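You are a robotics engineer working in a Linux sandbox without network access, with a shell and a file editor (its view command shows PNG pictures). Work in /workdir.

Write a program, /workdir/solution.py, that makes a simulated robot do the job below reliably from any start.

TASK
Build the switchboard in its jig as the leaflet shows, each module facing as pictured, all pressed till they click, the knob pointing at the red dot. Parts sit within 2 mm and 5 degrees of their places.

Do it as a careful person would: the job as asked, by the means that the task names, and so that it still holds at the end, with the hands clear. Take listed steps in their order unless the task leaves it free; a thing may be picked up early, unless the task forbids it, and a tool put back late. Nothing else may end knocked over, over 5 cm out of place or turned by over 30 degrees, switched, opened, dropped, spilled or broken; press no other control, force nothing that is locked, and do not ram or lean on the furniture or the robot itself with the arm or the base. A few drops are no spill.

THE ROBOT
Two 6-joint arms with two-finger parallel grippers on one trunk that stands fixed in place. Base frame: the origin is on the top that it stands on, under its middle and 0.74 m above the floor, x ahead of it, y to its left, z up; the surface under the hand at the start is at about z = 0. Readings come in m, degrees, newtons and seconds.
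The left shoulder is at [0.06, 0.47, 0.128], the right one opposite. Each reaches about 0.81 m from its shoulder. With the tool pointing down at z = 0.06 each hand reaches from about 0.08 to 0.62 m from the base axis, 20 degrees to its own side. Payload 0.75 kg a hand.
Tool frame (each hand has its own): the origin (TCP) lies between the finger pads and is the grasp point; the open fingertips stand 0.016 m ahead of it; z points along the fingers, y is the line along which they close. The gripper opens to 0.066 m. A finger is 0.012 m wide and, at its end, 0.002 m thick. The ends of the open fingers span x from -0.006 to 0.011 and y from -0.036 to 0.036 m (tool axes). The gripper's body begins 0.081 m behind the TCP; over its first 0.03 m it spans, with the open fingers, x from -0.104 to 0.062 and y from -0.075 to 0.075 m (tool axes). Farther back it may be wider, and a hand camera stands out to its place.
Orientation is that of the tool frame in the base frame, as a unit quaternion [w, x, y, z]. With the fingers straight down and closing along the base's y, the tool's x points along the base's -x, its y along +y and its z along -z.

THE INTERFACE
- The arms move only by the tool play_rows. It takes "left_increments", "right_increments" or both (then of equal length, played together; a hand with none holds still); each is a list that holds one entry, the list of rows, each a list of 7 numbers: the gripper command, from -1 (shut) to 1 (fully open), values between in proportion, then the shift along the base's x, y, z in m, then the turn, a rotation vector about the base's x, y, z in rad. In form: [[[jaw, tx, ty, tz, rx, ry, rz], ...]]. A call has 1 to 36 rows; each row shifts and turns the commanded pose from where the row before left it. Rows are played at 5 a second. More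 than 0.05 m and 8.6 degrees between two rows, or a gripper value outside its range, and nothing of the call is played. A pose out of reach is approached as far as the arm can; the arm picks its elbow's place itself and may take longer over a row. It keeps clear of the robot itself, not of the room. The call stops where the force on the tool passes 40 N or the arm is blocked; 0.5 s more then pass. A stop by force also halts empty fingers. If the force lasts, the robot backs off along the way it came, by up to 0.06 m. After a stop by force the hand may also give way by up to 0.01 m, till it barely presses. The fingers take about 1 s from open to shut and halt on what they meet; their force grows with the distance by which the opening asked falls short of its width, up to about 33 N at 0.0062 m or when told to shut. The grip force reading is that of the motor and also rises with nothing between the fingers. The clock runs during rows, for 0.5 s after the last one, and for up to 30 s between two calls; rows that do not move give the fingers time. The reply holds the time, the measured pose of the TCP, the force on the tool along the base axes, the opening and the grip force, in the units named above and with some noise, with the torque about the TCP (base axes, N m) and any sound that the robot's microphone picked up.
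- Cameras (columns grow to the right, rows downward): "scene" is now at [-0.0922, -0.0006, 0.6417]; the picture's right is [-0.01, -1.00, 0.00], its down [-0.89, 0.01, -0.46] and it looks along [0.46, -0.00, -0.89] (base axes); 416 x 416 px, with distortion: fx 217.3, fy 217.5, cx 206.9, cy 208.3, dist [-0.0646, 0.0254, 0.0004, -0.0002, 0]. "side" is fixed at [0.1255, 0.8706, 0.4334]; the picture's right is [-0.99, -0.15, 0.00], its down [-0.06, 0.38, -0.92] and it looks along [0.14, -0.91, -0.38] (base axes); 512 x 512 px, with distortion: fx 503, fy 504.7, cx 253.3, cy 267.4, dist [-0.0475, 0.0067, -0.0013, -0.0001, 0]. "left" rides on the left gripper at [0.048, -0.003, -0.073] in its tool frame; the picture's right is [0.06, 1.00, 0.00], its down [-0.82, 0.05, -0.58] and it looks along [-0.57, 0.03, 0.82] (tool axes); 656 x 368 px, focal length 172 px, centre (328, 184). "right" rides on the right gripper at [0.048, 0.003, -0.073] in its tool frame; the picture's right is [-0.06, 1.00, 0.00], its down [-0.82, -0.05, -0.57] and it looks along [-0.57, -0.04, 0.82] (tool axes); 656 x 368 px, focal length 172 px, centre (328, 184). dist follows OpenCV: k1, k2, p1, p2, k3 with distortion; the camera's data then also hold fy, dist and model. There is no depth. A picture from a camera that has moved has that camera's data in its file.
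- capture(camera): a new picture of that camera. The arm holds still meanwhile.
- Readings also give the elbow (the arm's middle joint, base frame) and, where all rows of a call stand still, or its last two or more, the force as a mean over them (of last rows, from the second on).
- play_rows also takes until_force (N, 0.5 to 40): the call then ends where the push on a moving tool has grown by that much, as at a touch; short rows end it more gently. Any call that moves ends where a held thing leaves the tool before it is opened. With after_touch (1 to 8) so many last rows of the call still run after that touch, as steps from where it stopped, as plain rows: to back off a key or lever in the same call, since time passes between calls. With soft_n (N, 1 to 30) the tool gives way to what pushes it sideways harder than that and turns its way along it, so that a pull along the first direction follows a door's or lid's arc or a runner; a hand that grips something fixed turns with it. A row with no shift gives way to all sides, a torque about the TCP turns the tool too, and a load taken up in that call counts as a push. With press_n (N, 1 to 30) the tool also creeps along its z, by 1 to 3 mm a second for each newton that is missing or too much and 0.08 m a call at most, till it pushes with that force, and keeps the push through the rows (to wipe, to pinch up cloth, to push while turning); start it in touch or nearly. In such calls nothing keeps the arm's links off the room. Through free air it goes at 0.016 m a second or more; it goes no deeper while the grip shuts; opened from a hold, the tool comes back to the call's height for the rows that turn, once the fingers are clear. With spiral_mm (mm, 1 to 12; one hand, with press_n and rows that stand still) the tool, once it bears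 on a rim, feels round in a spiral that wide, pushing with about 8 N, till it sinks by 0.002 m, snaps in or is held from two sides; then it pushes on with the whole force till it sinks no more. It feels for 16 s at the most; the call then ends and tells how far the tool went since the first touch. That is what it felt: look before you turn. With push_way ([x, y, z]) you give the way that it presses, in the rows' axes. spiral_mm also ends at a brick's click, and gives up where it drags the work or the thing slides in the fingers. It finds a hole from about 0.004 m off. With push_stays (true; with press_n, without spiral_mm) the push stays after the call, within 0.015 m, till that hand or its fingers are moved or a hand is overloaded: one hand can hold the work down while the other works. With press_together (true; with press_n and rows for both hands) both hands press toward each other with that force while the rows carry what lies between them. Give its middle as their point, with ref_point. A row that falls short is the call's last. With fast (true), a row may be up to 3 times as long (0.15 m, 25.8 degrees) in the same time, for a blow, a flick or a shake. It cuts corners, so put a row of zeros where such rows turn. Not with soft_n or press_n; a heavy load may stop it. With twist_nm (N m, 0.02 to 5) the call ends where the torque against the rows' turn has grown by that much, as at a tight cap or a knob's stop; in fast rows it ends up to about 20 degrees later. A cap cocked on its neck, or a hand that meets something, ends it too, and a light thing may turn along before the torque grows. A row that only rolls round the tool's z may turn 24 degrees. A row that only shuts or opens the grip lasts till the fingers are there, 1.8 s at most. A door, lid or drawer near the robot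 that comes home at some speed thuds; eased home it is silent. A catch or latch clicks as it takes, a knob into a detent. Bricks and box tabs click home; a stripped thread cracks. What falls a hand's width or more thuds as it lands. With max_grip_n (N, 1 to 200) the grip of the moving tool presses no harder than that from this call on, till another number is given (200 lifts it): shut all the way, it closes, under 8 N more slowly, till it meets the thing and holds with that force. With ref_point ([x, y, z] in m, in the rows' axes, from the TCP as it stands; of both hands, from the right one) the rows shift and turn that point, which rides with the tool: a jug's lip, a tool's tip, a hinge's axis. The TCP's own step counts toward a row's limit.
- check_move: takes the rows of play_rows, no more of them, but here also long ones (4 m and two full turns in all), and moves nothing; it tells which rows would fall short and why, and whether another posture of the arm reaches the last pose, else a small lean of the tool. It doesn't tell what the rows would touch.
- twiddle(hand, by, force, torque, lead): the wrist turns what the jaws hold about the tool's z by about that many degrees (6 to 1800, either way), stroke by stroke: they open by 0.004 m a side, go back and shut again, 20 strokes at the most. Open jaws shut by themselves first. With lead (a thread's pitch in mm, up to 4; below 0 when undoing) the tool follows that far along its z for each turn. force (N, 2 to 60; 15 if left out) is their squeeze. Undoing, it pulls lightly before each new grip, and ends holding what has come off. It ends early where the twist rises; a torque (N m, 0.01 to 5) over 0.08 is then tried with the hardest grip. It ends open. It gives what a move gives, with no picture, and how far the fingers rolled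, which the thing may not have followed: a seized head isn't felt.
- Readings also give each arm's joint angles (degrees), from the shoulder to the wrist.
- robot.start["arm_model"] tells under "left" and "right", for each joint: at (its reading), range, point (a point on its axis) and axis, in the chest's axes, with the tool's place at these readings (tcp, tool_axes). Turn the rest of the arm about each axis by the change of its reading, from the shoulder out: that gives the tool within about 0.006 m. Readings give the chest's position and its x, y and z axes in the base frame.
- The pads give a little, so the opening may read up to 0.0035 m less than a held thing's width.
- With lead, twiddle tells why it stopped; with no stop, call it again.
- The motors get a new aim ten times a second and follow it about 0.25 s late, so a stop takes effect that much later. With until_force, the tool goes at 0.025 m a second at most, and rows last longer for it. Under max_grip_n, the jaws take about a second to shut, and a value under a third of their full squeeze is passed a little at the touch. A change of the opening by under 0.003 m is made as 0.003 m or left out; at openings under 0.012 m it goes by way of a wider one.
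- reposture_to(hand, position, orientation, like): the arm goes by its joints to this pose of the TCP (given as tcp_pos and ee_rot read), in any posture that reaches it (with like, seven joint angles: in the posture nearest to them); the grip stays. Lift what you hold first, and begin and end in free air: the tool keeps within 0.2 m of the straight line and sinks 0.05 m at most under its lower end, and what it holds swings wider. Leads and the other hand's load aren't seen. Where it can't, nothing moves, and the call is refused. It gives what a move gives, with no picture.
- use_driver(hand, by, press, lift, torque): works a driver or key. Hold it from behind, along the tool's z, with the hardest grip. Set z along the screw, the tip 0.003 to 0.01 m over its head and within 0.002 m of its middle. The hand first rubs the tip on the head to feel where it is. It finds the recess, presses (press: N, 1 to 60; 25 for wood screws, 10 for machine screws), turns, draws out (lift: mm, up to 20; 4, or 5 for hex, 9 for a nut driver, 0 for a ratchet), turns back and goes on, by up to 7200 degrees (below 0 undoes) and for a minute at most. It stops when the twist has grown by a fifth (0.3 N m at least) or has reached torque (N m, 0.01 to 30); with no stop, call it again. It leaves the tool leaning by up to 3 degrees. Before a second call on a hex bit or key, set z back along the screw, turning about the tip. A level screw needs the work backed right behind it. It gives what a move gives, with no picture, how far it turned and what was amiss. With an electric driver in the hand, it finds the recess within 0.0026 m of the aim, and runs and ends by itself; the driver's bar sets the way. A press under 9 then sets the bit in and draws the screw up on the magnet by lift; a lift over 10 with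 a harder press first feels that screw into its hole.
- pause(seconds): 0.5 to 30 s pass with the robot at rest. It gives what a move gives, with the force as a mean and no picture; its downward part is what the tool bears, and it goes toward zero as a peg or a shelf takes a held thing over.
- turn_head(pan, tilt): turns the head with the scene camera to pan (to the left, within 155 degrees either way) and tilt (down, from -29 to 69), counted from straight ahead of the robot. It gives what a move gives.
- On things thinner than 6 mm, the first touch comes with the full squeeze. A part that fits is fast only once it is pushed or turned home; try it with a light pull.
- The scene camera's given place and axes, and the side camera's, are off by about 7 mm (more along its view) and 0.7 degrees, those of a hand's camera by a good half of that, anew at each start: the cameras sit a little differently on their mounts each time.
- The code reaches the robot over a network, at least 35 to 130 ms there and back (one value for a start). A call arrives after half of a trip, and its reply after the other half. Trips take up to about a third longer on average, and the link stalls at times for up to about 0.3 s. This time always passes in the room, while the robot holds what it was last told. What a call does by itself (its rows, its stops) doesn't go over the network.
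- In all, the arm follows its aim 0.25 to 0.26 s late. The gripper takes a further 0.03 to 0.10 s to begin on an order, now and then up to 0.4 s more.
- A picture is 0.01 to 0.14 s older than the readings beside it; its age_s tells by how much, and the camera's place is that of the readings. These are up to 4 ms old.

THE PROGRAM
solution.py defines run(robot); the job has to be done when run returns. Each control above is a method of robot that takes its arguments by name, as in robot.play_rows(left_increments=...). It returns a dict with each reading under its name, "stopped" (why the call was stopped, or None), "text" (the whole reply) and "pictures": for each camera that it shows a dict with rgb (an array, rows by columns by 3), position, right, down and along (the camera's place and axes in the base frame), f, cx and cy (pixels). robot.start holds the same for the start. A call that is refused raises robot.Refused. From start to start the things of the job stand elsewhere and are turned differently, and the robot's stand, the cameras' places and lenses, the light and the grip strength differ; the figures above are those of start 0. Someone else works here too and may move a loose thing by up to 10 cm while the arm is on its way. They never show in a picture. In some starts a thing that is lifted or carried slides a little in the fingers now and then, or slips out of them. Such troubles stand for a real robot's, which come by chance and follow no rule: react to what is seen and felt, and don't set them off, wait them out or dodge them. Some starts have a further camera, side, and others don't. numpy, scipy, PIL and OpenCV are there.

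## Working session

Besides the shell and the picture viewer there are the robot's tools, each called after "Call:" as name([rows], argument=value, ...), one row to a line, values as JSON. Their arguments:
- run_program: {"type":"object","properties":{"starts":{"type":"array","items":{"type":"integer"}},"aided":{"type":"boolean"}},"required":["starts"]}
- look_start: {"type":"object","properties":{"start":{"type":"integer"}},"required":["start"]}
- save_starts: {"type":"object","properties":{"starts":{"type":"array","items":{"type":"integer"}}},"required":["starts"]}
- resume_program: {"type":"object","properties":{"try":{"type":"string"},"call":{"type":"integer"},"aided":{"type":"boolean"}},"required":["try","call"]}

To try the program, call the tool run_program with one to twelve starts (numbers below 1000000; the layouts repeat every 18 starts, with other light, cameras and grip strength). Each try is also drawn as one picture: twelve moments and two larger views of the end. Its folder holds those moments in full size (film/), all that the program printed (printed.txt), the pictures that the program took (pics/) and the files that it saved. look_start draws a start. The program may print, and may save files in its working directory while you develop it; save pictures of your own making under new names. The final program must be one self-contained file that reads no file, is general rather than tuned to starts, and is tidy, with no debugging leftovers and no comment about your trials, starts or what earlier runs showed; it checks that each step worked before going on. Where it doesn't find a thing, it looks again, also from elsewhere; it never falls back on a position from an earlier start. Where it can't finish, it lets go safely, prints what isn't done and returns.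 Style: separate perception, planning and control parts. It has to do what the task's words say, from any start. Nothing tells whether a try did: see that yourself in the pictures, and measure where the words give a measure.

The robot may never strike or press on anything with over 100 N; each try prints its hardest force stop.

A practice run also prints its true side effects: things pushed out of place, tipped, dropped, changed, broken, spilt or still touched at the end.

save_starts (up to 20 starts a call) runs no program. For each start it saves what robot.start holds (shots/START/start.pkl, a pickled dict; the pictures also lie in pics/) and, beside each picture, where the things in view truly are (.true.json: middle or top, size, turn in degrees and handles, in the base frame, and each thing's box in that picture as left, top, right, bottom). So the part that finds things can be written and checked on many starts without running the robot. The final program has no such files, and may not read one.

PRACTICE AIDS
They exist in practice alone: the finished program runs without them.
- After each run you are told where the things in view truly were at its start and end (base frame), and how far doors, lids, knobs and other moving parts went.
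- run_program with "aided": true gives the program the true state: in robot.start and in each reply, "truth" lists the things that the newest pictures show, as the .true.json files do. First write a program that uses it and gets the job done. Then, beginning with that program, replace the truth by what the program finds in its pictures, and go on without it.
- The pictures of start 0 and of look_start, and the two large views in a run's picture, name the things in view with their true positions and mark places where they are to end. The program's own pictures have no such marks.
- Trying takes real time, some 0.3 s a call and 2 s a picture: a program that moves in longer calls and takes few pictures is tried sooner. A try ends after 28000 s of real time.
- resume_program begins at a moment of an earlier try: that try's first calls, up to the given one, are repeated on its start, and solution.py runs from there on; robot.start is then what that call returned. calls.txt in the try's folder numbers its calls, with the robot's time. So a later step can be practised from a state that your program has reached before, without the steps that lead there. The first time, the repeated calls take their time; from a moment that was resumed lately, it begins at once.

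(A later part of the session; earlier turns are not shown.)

```bash
cd /workdir && ls -la . src tmp runs && wc -l src/*.py && cat src/a_head.py src/b_shape.py
```

```text
.:
total 100
drwxr-xr-x 13 agent agent  4096 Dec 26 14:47 .
drwxr-xr-x 22 root  root   4096 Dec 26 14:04 ..
-rw-r--r--  1 agent agent   201 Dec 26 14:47 build.py
drwxr-xr-x  2 agent agent  4096 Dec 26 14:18 d3
drwxr-xr-x  2 agent agent  4096 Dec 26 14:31 d5
drwxr-xr-x  2 agent agent  4096 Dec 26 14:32 d5_0
drwxr-xr-x  2 agent agent  4096 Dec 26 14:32 d5_4
drwxr-xr-x  2 agent agent  4096 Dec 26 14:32 d5_9
drwxr-xr-x  2 agent agent  4096 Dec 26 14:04 pics
drwxr-xr-x 16 agent agent  4096 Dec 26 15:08 runs
drwxr-xr-x 20 agent agent  4096 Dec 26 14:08 shots
-rw-r--r--  1 agent agent 42849 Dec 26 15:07 solution.py
drwxr-xr-x  2 agent agent  4096 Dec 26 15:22 src
drwxr-xr-x  3 agent agent  4096 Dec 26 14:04 start0
drwxr-xr-x  2 agent agent  4096 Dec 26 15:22 tmp

runs:
total 64
drwxr-xr-x 16 agent agent 4096 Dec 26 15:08 .
drwxr-xr-x 13 agent agent 4096 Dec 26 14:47 ..
drwxr-xr-x  4 agent agent 4096 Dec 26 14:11 002_start0
drwxr-xr-x  4 agent agent 4096 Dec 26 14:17 003_start0
drwxr-xr-x  4 agent agent 4096 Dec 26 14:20 004_start0
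drwxr-xr-x  4 agent agent 4096 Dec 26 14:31 005_start0
drwxr-xr-x  4 agent agent 4096 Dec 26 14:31 005_start4
drwxr-xr-x  4 agent agent 4096 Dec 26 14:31 005_start9
drwxr-xr-x  4 agent agent 4096 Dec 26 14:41 006_start0
drwxr-xr-x  4 agent agent 4096 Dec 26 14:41 006_start7
drwxr-xr-x  3 agent agent 4096 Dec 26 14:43 007_start14
drwxr-xr-x  4 agent agent 4096 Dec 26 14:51 008_start0
drwxr-xr-x  4 agent agent 4096 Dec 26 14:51 008_start3
drwxr-xr-x  4 agent agent 4096 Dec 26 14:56 009_start0
drwxr-xr-x  4 agent agent 4096 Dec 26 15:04 010_start0
drwxr-xr-x  4 agent agent 4096 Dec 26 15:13 011_start0

src:
total 68
drwxr-xr-x  2 agent agent  4096 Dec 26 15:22 .
drwxr-xr-x 13 agent agent  4096 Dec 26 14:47 ..
-rw-r--r--  1 agent agent  2770 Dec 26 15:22 a_head.py
-rw-r--r--  1 agent agent  6401 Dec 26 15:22 b_shape.py
-rw-r--r--  1 agent agent  5193 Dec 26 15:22 c_parts.py
-rw-r--r--  1 agent agent 11488 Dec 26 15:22 d_vision.py
-rw-r--r--  1 agent agent  9577 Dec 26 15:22 e_search.py
-rw-r--r--  1 agent agent  5343 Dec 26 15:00 f_chain.py
-rw-r--r--  1 agent agent  5703 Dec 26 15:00 h_arm.py

tmp:
total 9668
drwxr-xr-x  2 agent agent    4096 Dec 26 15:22 .
drwxr-xr-x 13 agent agent    4096 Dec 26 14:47 ..
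-rw-r--r--  1 agent agent     850 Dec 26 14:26 P.pkl
-rw-r--r--  1 agent agent 1443614 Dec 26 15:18 a.png
-rw-r--r--  1 agent agent     917 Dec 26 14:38 an.py
-rw-r--r--  1 agent agent  849579 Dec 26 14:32 b.png
-rw-r--r--  1 agent agent     739 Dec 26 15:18 c1.py
-rw-r--r--  1 agent agent    1577 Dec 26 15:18 c2.py
-rw-r--r--  1 agent agent    1890 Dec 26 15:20 c3.py
-rw-r--r--  1 agent agent    1729 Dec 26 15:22 c4.py
-rw-r--r--  1 agent agent     228 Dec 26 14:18 dump.py
-rw-r--r--  1 agent agent    1585 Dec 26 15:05 dv.py
-rw-r--r--  1 agent agent    1924 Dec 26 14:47 e1.py
-rw-r--r--  1 agent agent    1541 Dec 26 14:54 e2.py
-rw-r--r--  1 agent agent    2705 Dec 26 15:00 e3.py
-rw-r--r--  1 agent agent    3195 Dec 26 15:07 e4.py
-rw-r--r--  1 agent agent   53699 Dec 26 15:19 fits.pkl
-rw-r--r--  1 agent agent    1310 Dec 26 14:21 kin.py
-rw-r--r--  1 agent agent  113878 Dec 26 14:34 kobs.pkl
-rw-r--r--  1 agent agent    2064 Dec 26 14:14 lib0.py
-rw-r--r--  1 agent agent     722 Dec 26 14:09 m.py
-rw-r--r--  1 agent agent 2403548 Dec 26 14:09 m0.png
-rw-r--r--  1 agent agent 2270118 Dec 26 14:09 m1.png
-rw-r--r--  1 agent agent 2609443 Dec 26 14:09 m2.png
-rw-r--r--  1 agent agent     887 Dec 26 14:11 mont.py
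-rw-r--r--  1 agent agent    8169 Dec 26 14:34 pm.py
-rw-r--r--  1 agent agent    1575 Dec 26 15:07 rec.py
-rw-r--r--  1 agent agent    1855 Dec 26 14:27 t1.py
-rw-r--r--  1 agent agent    1372 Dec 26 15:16 t10.py
-rw-r--r--  1 agent agent    2247 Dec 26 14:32 t2.py
-rw-r--r--  1 agent agent    2556 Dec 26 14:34 t3.py
-rw-r--r--  1 agent agent    2223 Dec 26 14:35 t4.py
-rw-r--r--  1 agent agent     817 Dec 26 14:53 t5.py
-rw-r--r--  1 agent agent     463 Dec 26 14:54 t6.py
-rw-r--r--  1 agent agent    1366 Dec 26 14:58 t7.py
-rw-r--r--  1 agent agent     884 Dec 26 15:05 t8.py
-rw-r--r--  1 agent agent     281 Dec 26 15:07 t9.py
-rw-r--r--  1 agent agent    4328 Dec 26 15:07 xlib.py
-rw-r--r--  1 agent agent     894 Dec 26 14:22 zoom.py
   84 src/a_head.py
  118 src/b_shape.py
  108 src/c_parts.py
  208 src/d_vision.py
  181 src/e_search.py
   98 src/f_chain.py
  117 src/h_arm.py
  914 total
"""Builds the switchboard in its jig with two soft arms and their hand cameras."""
from functools import cached_property

import cv2
import numpy as np
from scipy.spatial.transform import Rotation

MM = 1e-3
DEG = np.pi / 180
X, Y, Z = np.eye(3)


# ======================================================================================
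# Geometry: poses are 4 x 4 matrices, lengths metres, angles radians
# ======================================================================================

def turn(vector):
    """The rotation matrix of a rotation vector."""
    return Rotation.from_rotvec(vector).as_matrix()


def turn_vector(matrix):
    """The rotation vector of a rotation matrix."""
    return Rotation.from_matrix(matrix).as_rotvec()


def pose(position=(0, 0, 0), rotation=np.eye(3)):
    """A pose, or an array of poses from arrays of positions and rotations."""
    position = np.asarray(position, float)
    result = np.zeros(np.broadcast_shapes(position.shape[:-1], rotation.shape[:-2]) + (4, 4))
    result[..., :3, :3], result[..., :3, 3], result[..., 3, 3] = rotation, position, 1
    return result


def flat_pose(x, y, z, yaw):
    return pose((x, y, z), turn(Z * yaw))


def inverse(frame):
    return pose(-frame[:3, :3].T @ frame[:3, 3], frame[:3, :3].T)


def carry(frame, points):
    return np.asarray(points) @ frame[:3, :3].T + frame[:3, 3]


def difference(target, source):
    """The shift and turn, along the base axes, that take source to target."""
    rotation = target[..., :3, :3] @ np.swapaxes(source[..., :3, :3], -1, -2)
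    return np.concatenate([target[..., :3, 3] - source[..., :3, 3], turn_vector(rotation)], axis=-1)


def moved(frame, step):
    """The frame after a shift and a turn about its own origin, both along the base axes."""
    return pose(frame[..., :3, 3] + step[..., :3], turn(step[..., 3:]) @ frame[..., :3, :3])


def shifted(frame, shift):
    return pose(frame[..., :3, 3] + shift, frame[..., :3, :3])


def straight_path(start, end, stride, swing=6 * DEG):
    """Poses from just after start to end, at most a stride and a swing apart."""
    step = difference(end, start)
    count = int(np.ceil(max(length(step[:3]) / stride, length(step[3:]) / swing, 1)))
    return moved(start, np.outer(np.arange(1, count + 1) / count, step))


def yaw_of(frame):
    """The heading of a thing, taken from its y axis, which is level in every resting pose."""
    return np.arctan2(-frame[0, 1], frame[1, 1])


def wrap(angle, period=2 * np.pi):
    return (angle + period / 2) % period - period / 2


def unit(vectors):
    vectors = np.asarray(vectors, float)
    return vectors / np.maximum(np.linalg.norm(vectors, axis=-1, keepdims=True), 1e-12)


def length(vector):
    return float(np.linalg.norm(vector))
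# ======================================================================================
# Shapes: things are sets of painted convex prisms
# ======================================================================================

# A paint's colour; its tint (see View.tints) facing up and in shade; how far these tints stray.
PAINTS = {
    "table": ((58, 100, 80), (0.04, 0.01, -0.05), (0.04, 0.01, -0.05), (0.14, 0.06, 0.30)),
    "white": ((185, 190, 186), (0.40, 0.13, 1.00), (0.35, 0.10, 0.50), (0.10, 0.06, 0.30)),
    "dark": ((40, 42, 48), (0.34, 0.18, -0.50), (0.22, 0.08, -1.20), (0.13, 0.08, 0.30)),
    "red": ((135, 35, 35), (1.60, 0.10, -0.10), (1.50, 0.03, -0.70), (0.35, 0.15, 0.45)),
    "grey": ((108, 116, 126), (0.36, 0.20, 0.30), (0.10, 0.11, -0.80), (0.08, 0.05, 0.30)),
    "cream": ((200, 192, 150), (0.48, -0.06, 0.70), (0.32, -0.20, -0.40), (0.08, 0.06, 0.25)),
    "wood": ((140, 108, 62), (0.64, -0.24, 0.15), (0.73, -0.55, -0.50), (0.10, 0.14, 0.30)),
    "blue": ((42, 68, 120), (0.18, 0.47, 0.05), (0.30, 0.35, -0.80), (0.14, 0.10, 0.30)),
    "finger": ((12, 13, 13), (0.30, 0.10, -1.30), (0.30, 0.10, -1.30), (0.20, 0.10, 0.40)),
}
PAINT_INDEX = {name: index for index, name in enumerate(PAINTS)}
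PAINT_COLOURS, LIT_TINTS, SHADED_TINTS, TINT_SPREADS = (np.array(column) for column in zip(*PAINTS.values()))
TABLE, TABLE_HUE = PAINT_INDEX["table"], np.array([-0.48, -0.17])


class Prism:
    """A convex solid between two outlines (anticlockwise, in mm) at heights zs, with round edges."""

    def __init__(self, lower, upper, zs, paint, fillet=0.0, frame=np.eye(4)):
        count = len(lower)
        rings = [np.c_[outline, np.full(count, z)] for outline, z in zip((lower, upper), zs)]
        self.corners = carry(frame, np.vstack(rings) * MM)
        self.paint = PAINT_INDEX[paint]
        self.fillet = fillet * MM
        sides = [(i, (i + 1) % count) for i in range(count)]
        self.faces = [[i, j, j + count, i + count] for i, j in sides]
        self.faces += [list(range(count))[::-1], list(range(count, 2 * count))]
        first = self.corners[[face[:3] for face in self.faces]]
        self.normals = unit(np.cross(first[:, 1] - first[:, 0], first[:, 2] - first[:, 1]))
        self.offsets = np.sum(self.normals * first[:, 0], axis=1)
        self.edges = []
        for i, j in sides:
            self.edges += [(i, j, i, count), (i + count, j + count, i, count + 1), (j, j + count, i, j)]


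def rectangle(xs, ys):
    (x0, x1), (y0, y1) = sorted(xs), sorted(ys)
    return [(x0, y0), (x1, y0), (x1, y1), (x0, y1)]


def box(xs, ys, zs, paint, fillet=0.0, frame=np.eye(4)):
    return Prism(rectangle(xs, ys), rectangle(xs, ys), zs, paint, fillet, frame)


def disc(centre, diameter, zs, paint, sides=10, fillet=0.0):
    angles = np.arange(sides) * 2 * np.pi / sides
    radius = diameter / 2 / np.cos(np.pi / sides)
    outline = np.c_[np.cos(angles), np.sin(angles)] * radius + centre
    return Prism(outline, outline, zs, paint, fillet)


def span(size):
    return -size / 2, size / 2


class Shape:
    """Prisms joined into one rigid thing, with points sampled along all their edges."""

    def __init__(self, prisms, spacing=2.0):
        self.prisms = prisms
        self.normals = np.vstack([prism.normals for prism in prisms])
        self.offsets = np.concatenate([prism.offsets for prism in prisms])
        self.first_face = np.cumsum([0] + [len(prism.normals) for prism in prisms])[:-1]
        self.face_paint = np.concatenate([np.full(len(p.normals), p.paint) for p in prisms])
        self.corners = np.vstack([prism.corners for prism in prisms])
        self.centre, self.half = (self.corners.min(0) + self.corners.max(0)) / 2, np.ptp(self.corners, axis=0) / 2
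        self.radius = np.linalg.norm(self.corners - self.centre, axis=1).max()
        samples = []
        for prism in prisms:
            for i, j, left, right in prism.edges:
                edge = prism.corners[j] - prism.corners[i]
                if length(edge) < 0.4 * MM:
                    continue
                count = max(1, round(length(edge) / (spacing * MM)))
                for share in (np.arange(count) + 0.5) / count:
                    samples.append(np.r_[prism.corners[i] + share * edge, unit(edge),
                                         prism.normals[left], prism.normals[right], prism.fillet])
        self.points, self.tangents, self.left, self.right, self.fillets = np.split(
            np.array(samples), [3, 6, 9, 12], axis=1)

    def keep_edges(self, wanted):
        self.points, self.tangents, self.left, self.right, self.fillets = (
            column[wanted] for column in (self.points, self.tangents, self.left, self.right, self.fillets))

    def cast(self, origin, rays):
        """For unit rays from one origin: the distance to the shape (inf: a miss), the face hit."""
        distance, face = np.full(len(rays), np.inf), np.zeros(len(rays), int)
        towards = self.centre - origin
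        near = np.flatnonzero(towards @ towards - (rays @ towards) ** 2 < self.radius ** 2)
        if len(near) == 0:
            return distance, face
        slope = rays[near] @ self.normals.T
        slope[np.abs(slope) < 1e-12] = 1e-12
        reach = (self.offsets - self.normals @ origin) / slope
        entering = np.where(slope < 0, reach, -np.inf)
        enter = np.maximum.reduceat(entering, self.first_face, axis=1)
        leave = np.minimum.reduceat(np.where(slope > 0, reach, np.inf), self.first_face, axis=1)
        distance[near] = np.where((enter < leave) & (enter > 0), enter, np.inf).min(axis=1)
        face[near] = np.argmax(entering == distance[near, None], axis=1)
        return distance, face

    def edge_points(self, eye):
        """Where the edge samples appear from the eye, allowing for the rounding; which face it."""
        sight = eye - self.points
        left_seen = np.sum(self.left * sight, axis=1) > 0
        right_seen = np.sum(self.right * sight, axis=1) > 0
        outward = unit(self.left + self.right)
        grazing = unit(np.cross(self.tangents, sight))
        grazing *= np.sign(np.sum(grazing * outward, axis=1, keepdims=True))
        bulge = np.where((left_seen & right_seen)[:, None], outward, grazing)
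        inset = outward / np.sum(outward * self.left, axis=1, keepdims=True)
        return self.points + self.fillets * (bulge - inset), left_seen | right_seen
```

```bash
cd /workdir && cat src/c_parts.py src/d_vision.py
```

```text
# ======================================================================================
# The parts, in mm, each standing on z = 0 and facing +y as in the leaflet
# ======================================================================================

PITCH, SLOT_DEPTH, DIVIDER = 23.0, 42.3, 2.65
GRID_SIZE, PLATE_SIZE, PLATE_WINDOW = (208.0, 73.5, 10.0), (218.0, 86.0, 9.0), (185.0, 46.7)
JIG_SIZE, RAIL_TOP, STOP_TOP = (269.0, 115.2, 10.5), 30.0, 36.8
BODY_HEIGHT, MODULE_HEIGHT, MODULE_LENGTH, NARROW, WIDE = 18.2, 30.0, 45.0, 22.2, 45.2
KNOB_WIDTH, KNOB_HEIGHT, SHAFT_TOP = 25.0, 13.5, 38.0
FINGER_TIP, FINGER_MIDDLE = 16.0, 3.4


def frame_prisms(size, window, paint):
    zs = (0, size[2])
    return ([box(span(size[0]), (s * window[1] / 2, s * size[1] / 2), zs, paint) for s in (1, -1)]
            + [box((s * window[0] / 2, s * size[0] / 2), span(window[1]), zs, paint) for s in (1, -1)])


def grid_prisms():
    dividers = [box(np.add(span(DIVIDER), k * PITCH), span(SLOT_DEPTH), (0, GRID_SIZE[2]), "grey")
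                for k in (-3, -2, -1, 0, 2)]
    return frame_prisms(GRID_SIZE, (8 * PITCH - DIVIDER, SLOT_DEPTH), "grey") + dividers


def jig_prisms():
    prisms = [box(span(JIG_SIZE[0]), span(JIG_SIZE[1]), (2.5, JIG_SIZE[2]), "wood", 1.2)]
    for s in (1, -1):
        prisms.append(box(span(230), (s * 23.5, s * 48.0), (JIG_SIZE[2], RAIL_TOP + 0.7), "wood", 1.2))
        for t in (1, -1):
            prisms.append(box((t * 104.6, t * 115.7), (s * 24, s * 47.7), (RAIL_TOP + 0.7, STOP_TOP), "blue", 2))
            prisms.append(box((t * 85.1, t * 104.6), (s * 37.3, s * 47.7), (RAIL_TOP + 0.7, STOP_TOP), "blue", 2))
    return prisms


def module_prisms(width):
    return [box(span(width), span(MODULE_LENGTH), (BODY_HEIGHT, MODULE_HEIGHT), "white", 0.3),
            box(span(width - 3), span(41.3), (0, BODY_HEIGHT), "dark", 0.3)]


def printed_dot(centre, diameter, paint):
    return disc(centre, diameter, (MODULE_HEIGHT, MODULE_HEIGHT + 0.1), paint)


def make_shapes():
    paddle = pose((0, 0, 32.6 * MM), turn(X * 3.9 * DEG))
    scale = [printed_dot((-17.5 * np.sin(k * np.pi / 3), 17.5 * np.cos(k * np.pi / 3)), 1.2 + 0.5 * k, "dark")
             for k in range(2, 6)]
    return {
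        "jig": Shape(jig_prisms(), 3.0),
        "grid": Shape(grid_prisms(), 3.0),
        "plate": Shape(frame_prisms(PLATE_SIZE, PLATE_WINDOW, "cream"), 3.0),
        "pilot": Shape(module_prisms(NARROW) + [box(span(14), span(27.8), (30, 32.2), "red", 0.3)], 1.5),
        "rocker": Shape(module_prisms(NARROW) + [
            box(span(16.5), span(38.6), (-4, 0), "white", 0.3, paddle),
            box(span(10), (11.4, 17.7), (0, 0.1), "red", 0, paddle)], 1.5),
        "regulator": Shape(module_prisms(WIDE) + scale + [
            disc((0, 0), 5.6, (MODULE_HEIGHT, SHAFT_TOP), "dark", 12),
            printed_dot((0, 17.5), 4.5, "red")], 1.5),
        "outlet": Shape(module_prisms(WIDE) + [
            printed_dot((0, 12), 8, "dark"),
            printed_dot((9.6, -9.2), 5.6, "dark"), printed_dot((-9.6, -9.2), 5.6, "dark")], 1.5),
        "knob": Shape([disc((0, 0), KNOB_WIDTH, (0, KNOB_HEIGHT), "dark", 32, 0.8),
                       box(span(2.6), (1.0, 11.6), (KNOB_HEIGHT, KNOB_HEIGHT + 0.4), "white")], 1.0),
    }


def finger_prisms(opening):
    """The wedges of both fingers in the tool frame."""
    half = opening / 2 / MM
    return [Prism(rectangle((-16.6, 16.0), (s * (half + 4.2), s * (half + 21.2))),
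                  rectangle((-1.5, 8.3), (s * half, s * (half + 1.7))), (-25, FINGER_TIP), "finger")
            for s in (1, -1)]


def knuckle_prisms(opening):
    """The thick roots of the fingers, which fill much of a hand camera's picture."""
    half = opening / 2 / MM
    return [Prism(rectangle((-30, 25), (s * (half + 6), s * (half + 70))),
                  rectangle((-16.6, 19), (s * (half + 3), s * (half + 70))), (-66, -22), "finger")
            for s in (1, -1)]


SHAPES = make_shapes()
NARROW_KINDS, WIDE_KINDS = ("rocker", "pilot"), ("outlet", "regulator")
MODULE_KINDS = NARROW_KINDS + WIDE_KINDS
RESTS = {"upright": np.eye(3), "left side": turn(Y * 85 * DEG), "right side": turn(Y * -85 * DEG),
         "near end": turn(X * 85 * DEG), "far end": turn(X * -85 * DEG), "face down": turn(Y * np.pi)}


def resting(kind, rest, places, yaws):
    """The poses of a part that rests with its middle over the given places (x, y, z of its support)."""
    shape, rotation = SHAPES[kind], RESTS[rest]
    lift = np.r_[-(rotation @ shape.centre)[:2], -(shape.corners @ rotation[2]).min()]
    return pose(places, turn(np.multiply.outer(yaws, Z))) @ pose(lift, rotation)


def rest_of(frame):
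    """The name of the resting pose that is nearest to a pose."""
    return max(RESTS, key=lambda rest: RESTS[rest][2] @ frame[2, :3])


def lookalikes(kind):
    """The kinds, each with a turn about z, that share their outline with a kind."""
    if kind in WIDE_KINDS:
        return [(other, quarter * np.pi / 2) for other in WIDE_KINDS for quarter in range(4)]
    if kind in NARROW_KINDS:
        return [("pilot", 0), ("rocker", 0), ("rocker", np.pi)]
    return [(kind, 0), (kind, np.pi)] if kind == "grid" else [(kind, 0)]
# ======================================================================================
# Perception: cameras and the fitting of shapes to the edges in a picture
# ======================================================================================

class View:
    """A picture with the pose (x right, y down, z along) and the lens of its camera."""

    def __init__(self, picture, frame=None):
        self.rgb = np.asarray(picture["rgb"], np.float32)
        axes = np.array([picture["right"], picture["down"], picture["along"]], float).T
        stated = pose(picture["position"], Rotation.from_matrix(axes).as_matrix())
        self.frame = stated if frame is None else frame
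        self.focal = np.array([picture["f"], picture.get("fy", picture["f"])], float)
        self.middle = np.array([picture["cx"], picture["cy"]], float) - 0.5
        self.distortion = np.array(picture.get("dist", np.zeros(5)), float)
        self.hidden = np.zeros(self.rgb.shape[:2], np.uint8)
        self.eye = self.frame[:3, 3]

    @cached_property
    def tints(self):
        """Red and blue against green, and brightness, as logarithms relative to the green table."""
        image = np.log(cv2.GaussianBlur(self.rgb, (0, 0), 0.6) + 8)
        hue, brightness = image[..., [0, 2]] - image[..., [1]], image.mean(axis=2)
        table_hue = TABLE_HUE
        for tolerance in (0.22, 0.15):
            table = (np.linalg.norm(hue - table_hue, axis=2) < tolerance) & (self.hidden == 0) & (brightness > 3.3)
            table_hue = np.median(hue[table], axis=0) if table.any() else table_hue
        usual = np.median(brightness[table] if table.any() else brightness)
        total, weight = (cv2.GaussianBlur(np.float32(table * layer), (0, 0), 15) for layer in (brightness, 1))
        return np.float32(np.dstack([hue - table_hue, brightness - (total + 0.02 * usual) / (weight + 0.02)]))

    def project(self, points):
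        local = (np.asarray(points) - self.eye) @ self.frame[:3, :3]
        flat = local[..., :2] / np.maximum(local[..., 2:], 1e-4)
        if self.distortion.any():
            k1, k2, p1, p2, k3 = self.distortion
            x, y = flat[..., 0], flat[..., 1]
            r2 = np.minimum(x * x + y * y, 4.0)
            gain = 1 + r2 * (k1 + r2 * (k2 + r2 * k3))
            flat = np.stack([x * gain + 2 * p1 * x * y + p2 * (r2 + 2 * x * x),
                             y * gain + 2 * p2 * x * y + p1 * (r2 + 2 * y * y)], axis=-1)
        return flat * self.focal + self.middle

    def rays(self, pixels):
        flat = (np.asarray(pixels, float).reshape(-1, 2) - self.middle) / self.focal
        if self.distortion.any():
            flat = cv2.undistortPoints(flat[:, None], np.eye(3), self.distortion)[:, 0]
        return unit(np.c_[flat, np.ones(len(flat))]) @ self.frame[:3, :3].T

    def sample(self, pixels, image=None):
        """Colours at an array of pixel positions whose last axis is (column, row)."""
        image = self.rgb if image is None else image
        where = pixels.reshape(len(pixels), -1, 2).astype(np.float32)
        values = cv2.remap(image, where, None, cv2.INTER_LINEAR, borderMode=cv2.BORDER_REPLICATE)
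        return values.reshape(pixels.shape[:-1] + image.shape[2:])

    def tints_at(self, points):
        """The tints seen at an array of points, and which of the points are in sight."""
        pixels = self.project(points)
        return self.sample(pixels, self.tints), self.shows(pixels)

    def shows(self, pixels, margin=2):
        """Which pixel positions lie in the picture and are not hidden by the fingers."""
        rows, columns = self.hidden.shape
        u, v = np.round(pixels[..., 0]), np.round(pixels[..., 1])
        inside = (u >= margin) & (u < columns - margin) & (v >= margin) & (v < rows - margin)
        u, v = np.clip(u, 0, columns - 1).astype(int), np.clip(v, 0, rows - 1).astype(int)
        return inside & (self.hidden[v, u] == 0)


def shade(normal_z):
    """How bright a face looks under light from above, by the upward part of its normal."""
    return 0.58 + 0.42 * np.clip(normal_z, -0.3, 1)


def trace(eye, rays, things):
    """Distance, paint and upward part of the normal of what the rays meet; a miss is the table."""
    distance = np.full(len(rays), np.inf)
    paint, upward = np.full(len(rays), TABLE), np.ones(len(rays))
    for shape, frame in things:
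        reach, face = shape.cast(carry(inverse(frame), eye), rays @ frame[:3, :3])
        nearer = reach < distance
        distance[nearer] = reach[nearer]
        paint[nearer] = shape.face_paint[face[nearer]]
        upward[nearer] = shape.normals[face[nearer]] @ frame[2, :3]
    return distance, paint, upward


class Outline:
    """The edge samples of a shape that a view should show as clean steps in colour."""

    def __init__(self, view, shape, frame, others=(), least_contrast=20.0):
        points, facing = shape.edge_points(carry(inverse(frame), view.eye))
        pixels = view.project(carry(frame, points))
        index = np.flatnonzero(facing & view.shows(pixels))
        self.index, self.points, self.tangents = index, points[index], shape.tangents[index]
        self.contrast = np.zeros((len(index), 3))
        if len(index) == 0:
            return
        pixels, across = self.in_picture(view, frame)
        offsets = np.array([-1.8, -0.7, 0.0, 0.7, 1.8])
        probes = pixels[:, None] + offsets[:, None] * across[:, None]
        distance, paint, upward = trace(view.eye, view.rays(probes), [(shape, frame), *others])
        colour = (PAINT_COLOURS[paint] * shade(upward)[:, None]).reshape(len(index), len(offsets), 3)
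        own = np.linalg.norm(carry(frame, self.points) - view.eye, axis=1)
        in_sight = distance.reshape(len(index), -1)[:, 2] > own - 1.0 * MM - 2 * shape.fillets[index, 0]
        self.contrast = colour[:, -1] - colour[:, 0]
        step = np.linalg.norm(self.contrast, axis=1)
        mixed = (np.linalg.norm(colour[:, 0] - colour[:, 1], axis=1)
                 + np.linalg.norm(colour[:, 3] - colour[:, 4], axis=1))
        keep = in_sight & (step > least_contrast) & (mixed < 0.6 * step)
        keep &= view.shows(probes).all(axis=1)
        self.index, self.points = self.index[keep], self.points[keep]
        self.tangents, self.contrast = self.tangents[keep], self.contrast[keep]

    def __len__(self):
        return len(self.points)

    def in_picture(self, view, frame):
        """The samples' pixel positions and the directions across their edges."""
        pixels = view.project(carry(frame, self.points))
        along = unit(view.project(carry(frame, self.points + 0.2 * MM * self.tangents)) - pixels)
        return pixels, np.c_[-along[:, 1], along[:, 0]]

    def search(self, view, frame, reach):
        """How far across each sample the picture's matching edge lies, and how clear it is."""
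        pixels, across = self.in_picture(view, frame)
        steps = np.arange(-reach - 1.5, reach + 1.51, 0.5)
        along = np.c_[across[:, 1], -across[:, 0]]
        line = pixels[:, None] + steps[:, None] * across[:, None]
        colours = sum(view.sample(line + side * along[:, None]) for side in (-1, 0, 1)) / 3
        change = colours[:, 4:] + colours[:, 3:-1] - colours[:, 1:-3] - colours[:, :-4]
        steps = steps[2:-2]
        matching = np.sum(change * unit(self.contrast)[:, None], axis=2)
        response = np.maximum(matching, 0) ** 2 / (np.linalg.norm(change, axis=2) + 1e-6)
        response *= view.shows(line[:, 2:-2], margin=0)
        is_peak = (response[:, 1:-1] >= response[:, :-2]) & (response[:, 1:-1] > response[:, 2:])
        expected = np.linalg.norm(self.contrast, axis=1)
        clarity = response[:, 1:-1] / (response[:, 1:-1] + 0.3 * expected[:, None] + 4)
        merit = is_peak * clarity * np.exp(-0.5 * (steps[1:-1] / reach) ** 2)
        best, rows = merit.argmax(axis=1), np.arange(len(pixels))
        before, at, after = (response[rows, best + k] for k in range(3))
        fraction = 0.5 * (before - after) / np.minimum(before - 2 * at + after, -1e-6)
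        offset = steps[best + 1] + 0.5 * np.clip(fraction, -0.5, 0.5)
        return offset, np.where(merit[rows, best] > 0, clarity[rows, best], 0.0)

    def slopes(self, view, frame):
        """How each sample moves across its edge, in pixels, with a shift and turn of the shape."""
        pixels, across = self.in_picture(view, frame)
        world = carry(frame, self.points)
        by_shift = np.stack([np.sum((view.project(world + 1e-5 * axis) - pixels) * across, axis=1)
                             for axis in np.eye(3)], axis=1) / 1e-5
        return np.c_[by_shift, np.cross(world - frame[:3, 3], by_shift)]


class Fit:
    """A fitted pose, its information matrix and the share of the outline that agrees with it."""

    def __init__(self, frame, information=np.zeros((6, 6)), agreement=0.0, count=0):
        self.frame, self.information, self.agreement, self.count = frame, information, agreement, count


def fit_edges(view, shape, guess, doubt, others=(), reaches=(8, 5, 3, 2)):
    """Moves the shape from the guess, within its doubt (a covariance), onto the picture's edges."""
    frame, prior = guess, np.linalg.inv(doubt)
    fit = Fit(guess)
    for reach in reaches:
        outline = Outline(view, shape, frame, others)
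        if len(outline) < 8:
            return Fit(guess)
        for _ in range(2):
            offset, clarity = outline.search(view, frame, reach)
            slopes = outline.slopes(view, frame)
            back, step = difference(guess, frame), np.zeros(6)
            worth = clarity ** 2 / 0.4 ** 2 * min(1.0, 60 / len(outline))
            for scale in np.geomspace(reach, max(0.5, reach / 4), 5):
                weight = worth / (1 + ((offset - slopes @ step) / scale) ** 2) ** 2
                information = slopes.T @ (weight[:, None] * slopes)
                step = np.linalg.solve(information + prior, slopes.T @ (weight * offset) + prior @ back)
            frame = moved(frame, step)
        agrees = (np.abs(offset - slopes @ step) < 0.9) & (clarity > 0.35)
        fit = Fit(frame, information, float(agrees.mean()), len(outline))
    return fit


def spread(shift, tilt, yaw=None, height=None):
    """The covariance of a pose from its standard deviations."""
    yaw, height = tilt if yaw is None else yaw, shift if height is None else height
    return np.diag(np.square([shift, shift, height, tilt, tilt, yaw]))


def hide_fingers(view, tool, opening):
    """Marks the pixels behind the fingers of the hand that carries the camera."""
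    for prism in finger_prisms(opening) + knuckle_prisms(opening):
        corners = np.clip(view.project(carry(tool, prism.corners)), -5000, 5000)
        cv2.fillConvexPoly(view.hidden, cv2.convexHull(np.round(corners).astype(np.int32)), 1)
    view.hidden = cv2.dilate(view.hidden, np.ones((5, 5), np.uint8))


def find_mount(picture, stated_mount, opening):
    """Where a hand camera truly sits in its tool frame, judged by the outline of the fingers."""
    view = View(picture, stated_mount)
    fingers = Shape(finger_prisms(opening), 1.5)
    fingers.keep_edges(fingers.points[:, 2] > np.where(fingers.points[:, 0] < 0, -22, -12) * MM)
    fits = [fit_edges(view, fingers, pose((x * MM, y * MM, 0)), spread(6 * MM, 0.15 * DEG), reaches=(10, 7, 4, 2))
            for x in (0, -4, 4) for y in (0, -4, 4)]
    best = max(fits, key=lambda fit: fit.agreement)
    return inverse(best.frame) @ stated_mount, best.agreement
```

```bash
cd /workdir && cat src/e_search.py src/f_chain.py
```

```text
# ======================================================================================
# Perception: searching a picture for things by their paints
# ======================================================================================

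LEAFLET_WIDTH, LEAFLET_SHEET, LEAFLET_LEAN = 0.42, 0.29, 20 * DEG


class Part:
    """A thing on the bench: its kind, its pose and how well its last picture bore them out."""

    def __init__(self, kind, frame, score=0.0):
        self.kind, self.frame, self.score = kind, frame, score
        self.fitted = False

    @property
    def shape(self):
        return SHAPES[self.kind]

    @property
    def middle(self):
        return carry(self.frame, self.shape.centre)

    @property
    def solid(self):
        return self.shape, self.frame


def likeness(tints, paint, lit=True):
    """From 0 to 1, how well tints suit a paint; paint and lit may be arrays like the tints."""
    expected = np.where(np.asarray(lit)[..., None], LIT_TINTS[paint], SHADED_TINTS[paint])
    return 1 / (1 + (np.sum(((tints - expected) / TINT_SPREADS[paint]) ** 2, axis=-1) / 5) ** 2)


def lattice(low, high, cell, height):
    """Points on a level plane, rows along x and columns along y."""
    xs, ys = (np.arange(a, b, cell) for a, b in zip(low, high))
    return np.stack(np.broadcast_arrays(xs[:, None], ys, height), axis=-1)


def sweep(view, kind, frames, reach, cell):
    """Slides a kind from each of these poses by up to reach in x and y; the best fits come first."""
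    shape = SHAPES[kind]
    corners = np.array([carry(frame, shape.corners) for frame in frames]).reshape(-1, 3)
    height = np.percentile(corners[:, 2], 70)
    cast = view.eye + (corners - view.eye) * (height - view.eye[2]) / np.minimum(corners[:, 2:] - view.eye[2], -0.02)
    steps, rim = int(reach / cell) + 1, 3
    pad = (steps + rim) * cell
    points = lattice(cast.min(0)[:2] - pad, cast.max(0)[:2] + pad, cell, height)
    tints, seen = view.tints_at(points)
    inner = points[steps:-steps, steps:-steps]
    rays = unit(inner.reshape(-1, 3) - view.eye)
    layers, found = {}, []
    not_table = np.float32(seen * (1 - likeness(tints, TABLE)))
    for frame in frames:
        _, paint, upward = (a.reshape(inner.shape[:2]) for a in trace(view.eye, rays, [(shape, frame)]))
        covered = np.uint8(paint != TABLE)
        around = cv2.dilate(covered, np.ones((2 * rim + 1,) * 2)) - cv2.dilate(covered, np.ones((3, 3)))
        score = -0.5 * cv2.matchTemplate(not_table, np.float32(around), cv2.TM_CCORR)
        code = (2 * paint + (upward > 0.6)) * covered
        for key in np.unique(code[code > 0]):
            if key not in layers:
                layers[key] = np.float32(seen * (2 * likeness(tints, key // 2, key % 2 == 1) - 0.8))
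            score += cv2.matchTemplate(layers[key], np.float32(code == key), cv2.TM_CCORR)
        best = np.unravel_index(score.argmax(), score.shape)
        found.append(Part(kind, shifted(frame, np.r_[np.subtract(best, steps) * cell, 0]), score[best] * cell ** 2))
    return sorted(found, key=lambda part: -part.score)


def paint_score(view, part, others=()):
    """The pixels that bear a part out less those against it, and how many it should cover."""
    corners = view.project(carry(part.frame, part.shape.corners))
    low, high = np.clip([corners.min(0), corners.max(0) + 1], 0, view.hidden.shape[::-1]).astype(int)
    stride = 1 + int(np.prod(high - low) > 20000)
    pixels = np.stack(np.meshgrid(*(np.arange(a, b, stride) for a, b in zip(low, high))), axis=-1).reshape(-1, 2)
    pixels = pixels[view.shows(pixels)]
    if len(pixels) == 0:
        return 0.0, 0
    rays = view.rays(pixels)
    distance, paint, upward = trace(view.eye, rays, [part.solid])
    own = distance < trace(view.eye, rays, others)[0]
    tints, paint = view.tints[pixels[own, 1], pixels[own, 0]], paint[own]
    match = np.maximum(likeness(tints, paint, upward[own] > 0.6), 0.9 * likeness(tints, paint, upward[own] <= 0.6))
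    return float(np.sum(2 * match - 1)) * stride ** 2, int(own.sum()) * stride ** 2


def read_marks(view, part, others=(), loyalty=0.0):
    """Of the part's lookalikes, the one whose marks the view shows, and its lead in pixels."""
    options = [Part(kind, part.frame @ flat_pose(0, 0, 0, angle)) for kind, angle in lookalikes(part.kind)]
    for option in options:
        same = option.kind == part.kind and np.allclose(option.frame, part.frame)
        option.score = paint_score(view, option, others)[0] + loyalty * same
    options.sort(key=lambda option: -option.score)
    return options[0], options[0].score - options[1].score if len(options) > 1 else np.inf


def recognise(view, kinds, place, reach, others=(), rests=("upright", "left side")):
    """The part of one of these kinds that is best seen within reach of a place, or None."""
    guesses = []
    for kind in kinds:
        big = SHAPES[kind].radius > 0.05
        yaws = np.arange(0, 360, 4 if big else 15) * DEG
        for rest in rests if kind in MODULE_KINDS else ["upright"]:
            alike = 4 if kind == "outlet" and rest == "upright" else 2 if rest == "upright" and kind != "knob" else 1
            frames = resting(kind, rest, place, yaws[:len(yaws) // alike + 1])
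            guesses += sweep(view, kind, frames, reach, (4 if big else 2.5 if kind != "knob" else 1.2) * MM)[:2]
    best = None
    for guess in sorted(guesses, key=lambda part: -part.score)[:4]:
        doubt = spread(4 * MM, 2 * DEG, 10 * DEG, 3 * MM)
        for reaches in ((6, 4, 3), (4, 3, 2)):
            guess = read_marks(view, guess, others)[0]
            fit = fit_edges(view, guess.shape, guess.frame, doubt, others, reaches)
            guess.frame = fit.frame
        guess.score, area = paint_score(view, guess, others)
        if fit.agreement > 0.55 and guess.score > 0.15 * area > 0 and (best is None or guess.score > best.score):
            best = guess
    return best


def find_large(view, kind, middle, reach):
    """The jig, grid or plate in a view from afar, standing on the table, or None."""
    rough = sweep(view, kind, resting(kind, "upright", middle, np.arange(0, 180, 4) * DEG), reach, 5 * MM)[0]
    yaws = yaw_of(rough.frame) + np.arange(-6, 7, 1.5) * DEG
    near = sweep(view, kind, resting(kind, "upright", rough.frame[:3, 3], yaws), 0.03, 2.5 * MM)[0]
    fit = fit_edges(view, near.shape, near.frame, spread(5 * MM, 0.3 * DEG, 3 * DEG, 0.5 * MM), reaches=(3, 2, 2))
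    near.frame = flat_pose(*fit.frame[:2, 3], 0, yaw_of(fit.frame))
    return near if fit.agreement > 0.6 and near.score > 0 else None


def find_leaflet(view, jig):
    """The pose of the foot of the leaflet, y pointing away from the jig, which it faces; or None."""
    along = np.linspace(-0.2, 0.2, 15)
    sheet = np.r_[[(x, 0, 0.012) for x in along], [(x, 0, z) for x in (-0.203, 0.203) for z in (0.03, 0.06, 0.1)]]
    table = [(x, -0.012, 0) for x in along] + [(x, y, 0) for x in (-0.224, 0.224) for y in (0, 0.01, 0.02)]
    points = np.r_[sheet @ turn(X * -LEAFLET_LEAN).T, table]
    shifts = lattice((-0.3, 0.08), (0.3, 0.5), 8 * MM, 0).reshape(-1, 1, 3)
    best, foot = 0.55, None
    for side in (0, np.pi):
        front = jig @ flat_pose(0, 0, 0, side)
        for yaw in np.arange(-18, 19, 3) * DEG:
            tints, seen = view.tints_at(carry(front, points @ turn(Z * yaw).T + shifts))
            green = likeness(tints, TABLE)
            paper = (1 - green) * np.clip(0.6 + tints[..., 2], 0, 1)
            score = (np.mean((seen * paper)[:, :len(sheet)], axis=1) * np.mean((seen * green)[:, len(sheet):], axis=1))
            if score.max() > best:
                best, foot = score.max(), front @ flat_pose(*shifts[score.argmax(), 0], yaw)
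    return foot


class TopView:
    """A view laid out on the table: where it is bare, and where small things stand."""

    CELL, LOW, HIGH = 4 * MM, (-0.2, -0.7), (0.7, 0.7)

    def __init__(self, view):
        self.points = lattice(self.LOW, self.HIGH, self.CELL, 0.012)
        tints, self.seen = view.tints_at(self.points)
        self.bare = np.float32(self.seen * likeness(tints, TABLE))
        self.white = np.float32(likeness(tints, PAINT_INDEX["white"]))

    def _mean(self, layer, weight, inner, outer):
        count = int(outer / self.CELL)
        distance = np.hypot(*np.mgrid[-count:count + 1, -count:count + 1]) * self.CELL
        kernel = np.float32((distance >= inner) & (distance <= outer))
        weight = np.float32(weight)
        return cv2.filter2D(layer * weight, -1, kernel) / (cv2.filter2D(weight, -1, kernel) + 0.1 * kernel.sum())

    def table_places(self, spacing):
        """Evenly spaced places that lie well within the table."""
        closed = cv2.morphologyEx(np.uint8(self.bare > 0.4), cv2.MORPH_CLOSE, np.ones((19, 19)))
        inside = cv2.erode(closed, np.ones((25, 25)), borderValue=0) > 0
        step = round(spacing / self.CELL)
        return self.points[::step, ::step][inside[::step, ::step]] * (1, 1, 0)

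    def specks(self, explained):
        """Places of small things on the table that nothing known explains, the clearest first."""
        open_ground = self.seen & ~explained(self.points)
        around = self._mean(self.bare, open_ground, 0.036, 0.048)
        score = self._mean(1 - self.bare + self.white, open_ground, 0, 0.012) + around - 1
        score *= open_ground * (around > 0.5)
        peaks = np.argwhere((score == cv2.dilate(score, np.ones((15, 15)))) & (score > 0.3))
        return [self.points[i, j] * (1, 1, 0) for i, j in sorted(peaks, key=lambda peak: -score[tuple(peak)])]
# ======================================================================================
# Kinematics: the arms as drawn, and as the hand cameras show them to be
# ======================================================================================

def spin(axis, angles):
    """Rotation matrices about the x, y or z axis (0, 1, 2) for an array of angles."""
    angles = np.asarray(angles, float)
    i, j = (axis + 1) % 3, (axis + 2) % 3
    matrices = np.zeros(angles.shape + (3, 3))
    matrices[..., axis, axis] = 1
    matrices[..., i, i] = matrices[..., j, j] = np.cos(angles)
    matrices[..., j, i], matrices[..., i, j] = np.sin(angles), -np.sin(angles)
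    return matrices


class Chain:
    """One arm. Its joints: heading, shoulder, elbow, forearm roll, wrist pitch and wrist roll."""

    def __init__(self, start, side):
        model = start["arm_model"][side]
        points = np.array(model["point"] + [model["tcp"]]) + start["chest position"]
        self.shoulder = points[1]
        self.upper, self.fore, self.hand = (length(points[j] - points[i]) for i, j in ((1, 3), (3, 5), (5, 7)))

    def links(self, joints):
        """The upper arm and the forearm as vectors, and the tool's rotation, for arrays of joints."""
        q = np.moveaxis(joints, -1, 0)
        upper = spin(2, q[0]) @ spin(1, q[1])
        fore = upper @ spin(1, q[2])
        tool = fore @ spin(0, q[3]) @ spin(1, q[4]) @ spin(0, q[5]) @ spin(1, np.pi / 2)
        return self.upper * upper[..., 0], self.fore * fore[..., 0], tool

    def forward(self, joints):
        upper, fore, tool = self.links(joints)
        return pose(self.shoulder + upper + fore + self.hand * tool[..., 2], tool)

    def solve(self, frames):
        """The joints for tool poses, elbow up; a pose out of reach gives a straight elbow."""
        wrist = frames[..., :3, 3] - self.hand * frames[..., :3, 2] - self.shoulder
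        heading = np.arctan2(wrist[..., 1], wrist[..., 0])
        out, up = np.hypot(wrist[..., 0], wrist[..., 1]), wrist[..., 2]
        cosine = (out ** 2 + up ** 2 - self.upper ** 2 - self.fore ** 2) / (2 * self.upper * self.fore)
        elbow = np.arccos(np.clip(cosine, -1, 1))
        shoulder = -np.arctan2(up, out) - np.arctan2(self.fore * np.sin(elbow), self.upper + self.fore * np.cos(elbow))
        rest = spin(1, -shoulder - elbow) @ spin(2, -heading) @ frames[..., :3, :3] @ spin(1, -np.pi / 2)
        return np.stack([heading, shoulder, elbow, np.arctan2(rest[..., 1, 0], -rest[..., 2, 0]),
                         np.arccos(np.clip(rest[..., 0, 0], -1, 1)),
                         np.arctan2(rest[..., 0, 1], rest[..., 0, 2])], axis=-1)

    def loads(self, joints):
        """The torque of the arm's weight about each joint, as a share of the most it can be."""
        q = np.moveaxis(joints, -1, 0)
        slope = q[1] + q[2]
        hand = np.cos(slope) * np.cos(q[4]) - np.sin(slope) * np.sin(q[4]) * np.cos(q[3])
        elbow = 0.85 * np.cos(slope) + 0.15 * hand
        pitch = np.cos(slope) * np.cos(q[4]) * np.cos(q[3]) - np.sin(slope) * np.sin(q[4])
        roll = -np.cos(slope) * np.sin(q[4]) * np.sin(q[3])
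        return np.stack([0 * slope, 0.58 * np.cos(q[1]) + 0.42 * elbow, elbow, roll, pitch, 0 * slope], axis=-1)


class ArmModel:
    """Turns an arm's readings into the true pose of its tool, learning from what its camera sees."""

    DOUBT = np.r_[np.full(6, 3 * DEG), np.full(4, 2 * DEG), np.full(6, 8 * MM), np.full(2, 0.5 * DEG)]

    def __init__(self, chain):
        self.chain = chain
        self.errors = np.zeros(len(self.DOUBT))
        self.sightings = []

    def _parts(self, errors):
        """Zero errors of the joints, their bending under load, the base's and the tool's offset."""
        return errors[:6], np.r_[0, errors[6:10], 0], errors[10:13], pose(errors[13:16], turn([*errors[16:], 0]))

    def tool(self, joints, errors=None):
        zero, bending, base, tip = self._parts(self.errors if errors is None else errors)
        return pose(base) @ self.chain.forward(joints + zero + bending * self.chain.loads(joints)) @ tip

    def joints(self, tools):
        zero, bending, base, tip = self._parts(self.errors)
        joints = self.chain.solve(pose(-base) @ tools @ inverse(tip)) - zero
        return joints - bending * self.chain.loads(joints - bending * self.chain.loads(joints))

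    def learn(self, joints, in_tool, expected, doubt):
        """Takes in that a thing seen at in_tool should stand at expected, within a covariance."""
        self.sightings.append((joints, in_tool, expected, np.linalg.inv(np.linalg.cholesky(doubt))))
        joints, in_tool, expected, whitening = (np.array(column) for column in zip(*self.sightings))

        def misfit(errors):
            return np.einsum("nij,nj->ni", whitening, difference(self.tool(joints, errors) @ in_tool, expected))

        for _ in range(3):
            now = misfit(self.errors)
            trust = np.repeat(1 / (1 + np.sum(now ** 2, axis=1) / 25), 6)
            slopes = np.array([(misfit(self.errors + 1e-3 * step) - now).ravel() / 1e-3
                               for step in np.diag(self.DOUBT)])
            pull = (slopes * trust) @ now.ravel() + self.errors / self.DOUBT
            self.errors -= self.DOUBT * np.linalg.solve((slopes * trust) @ slopes.T + np.eye(len(pull)), pull)
```

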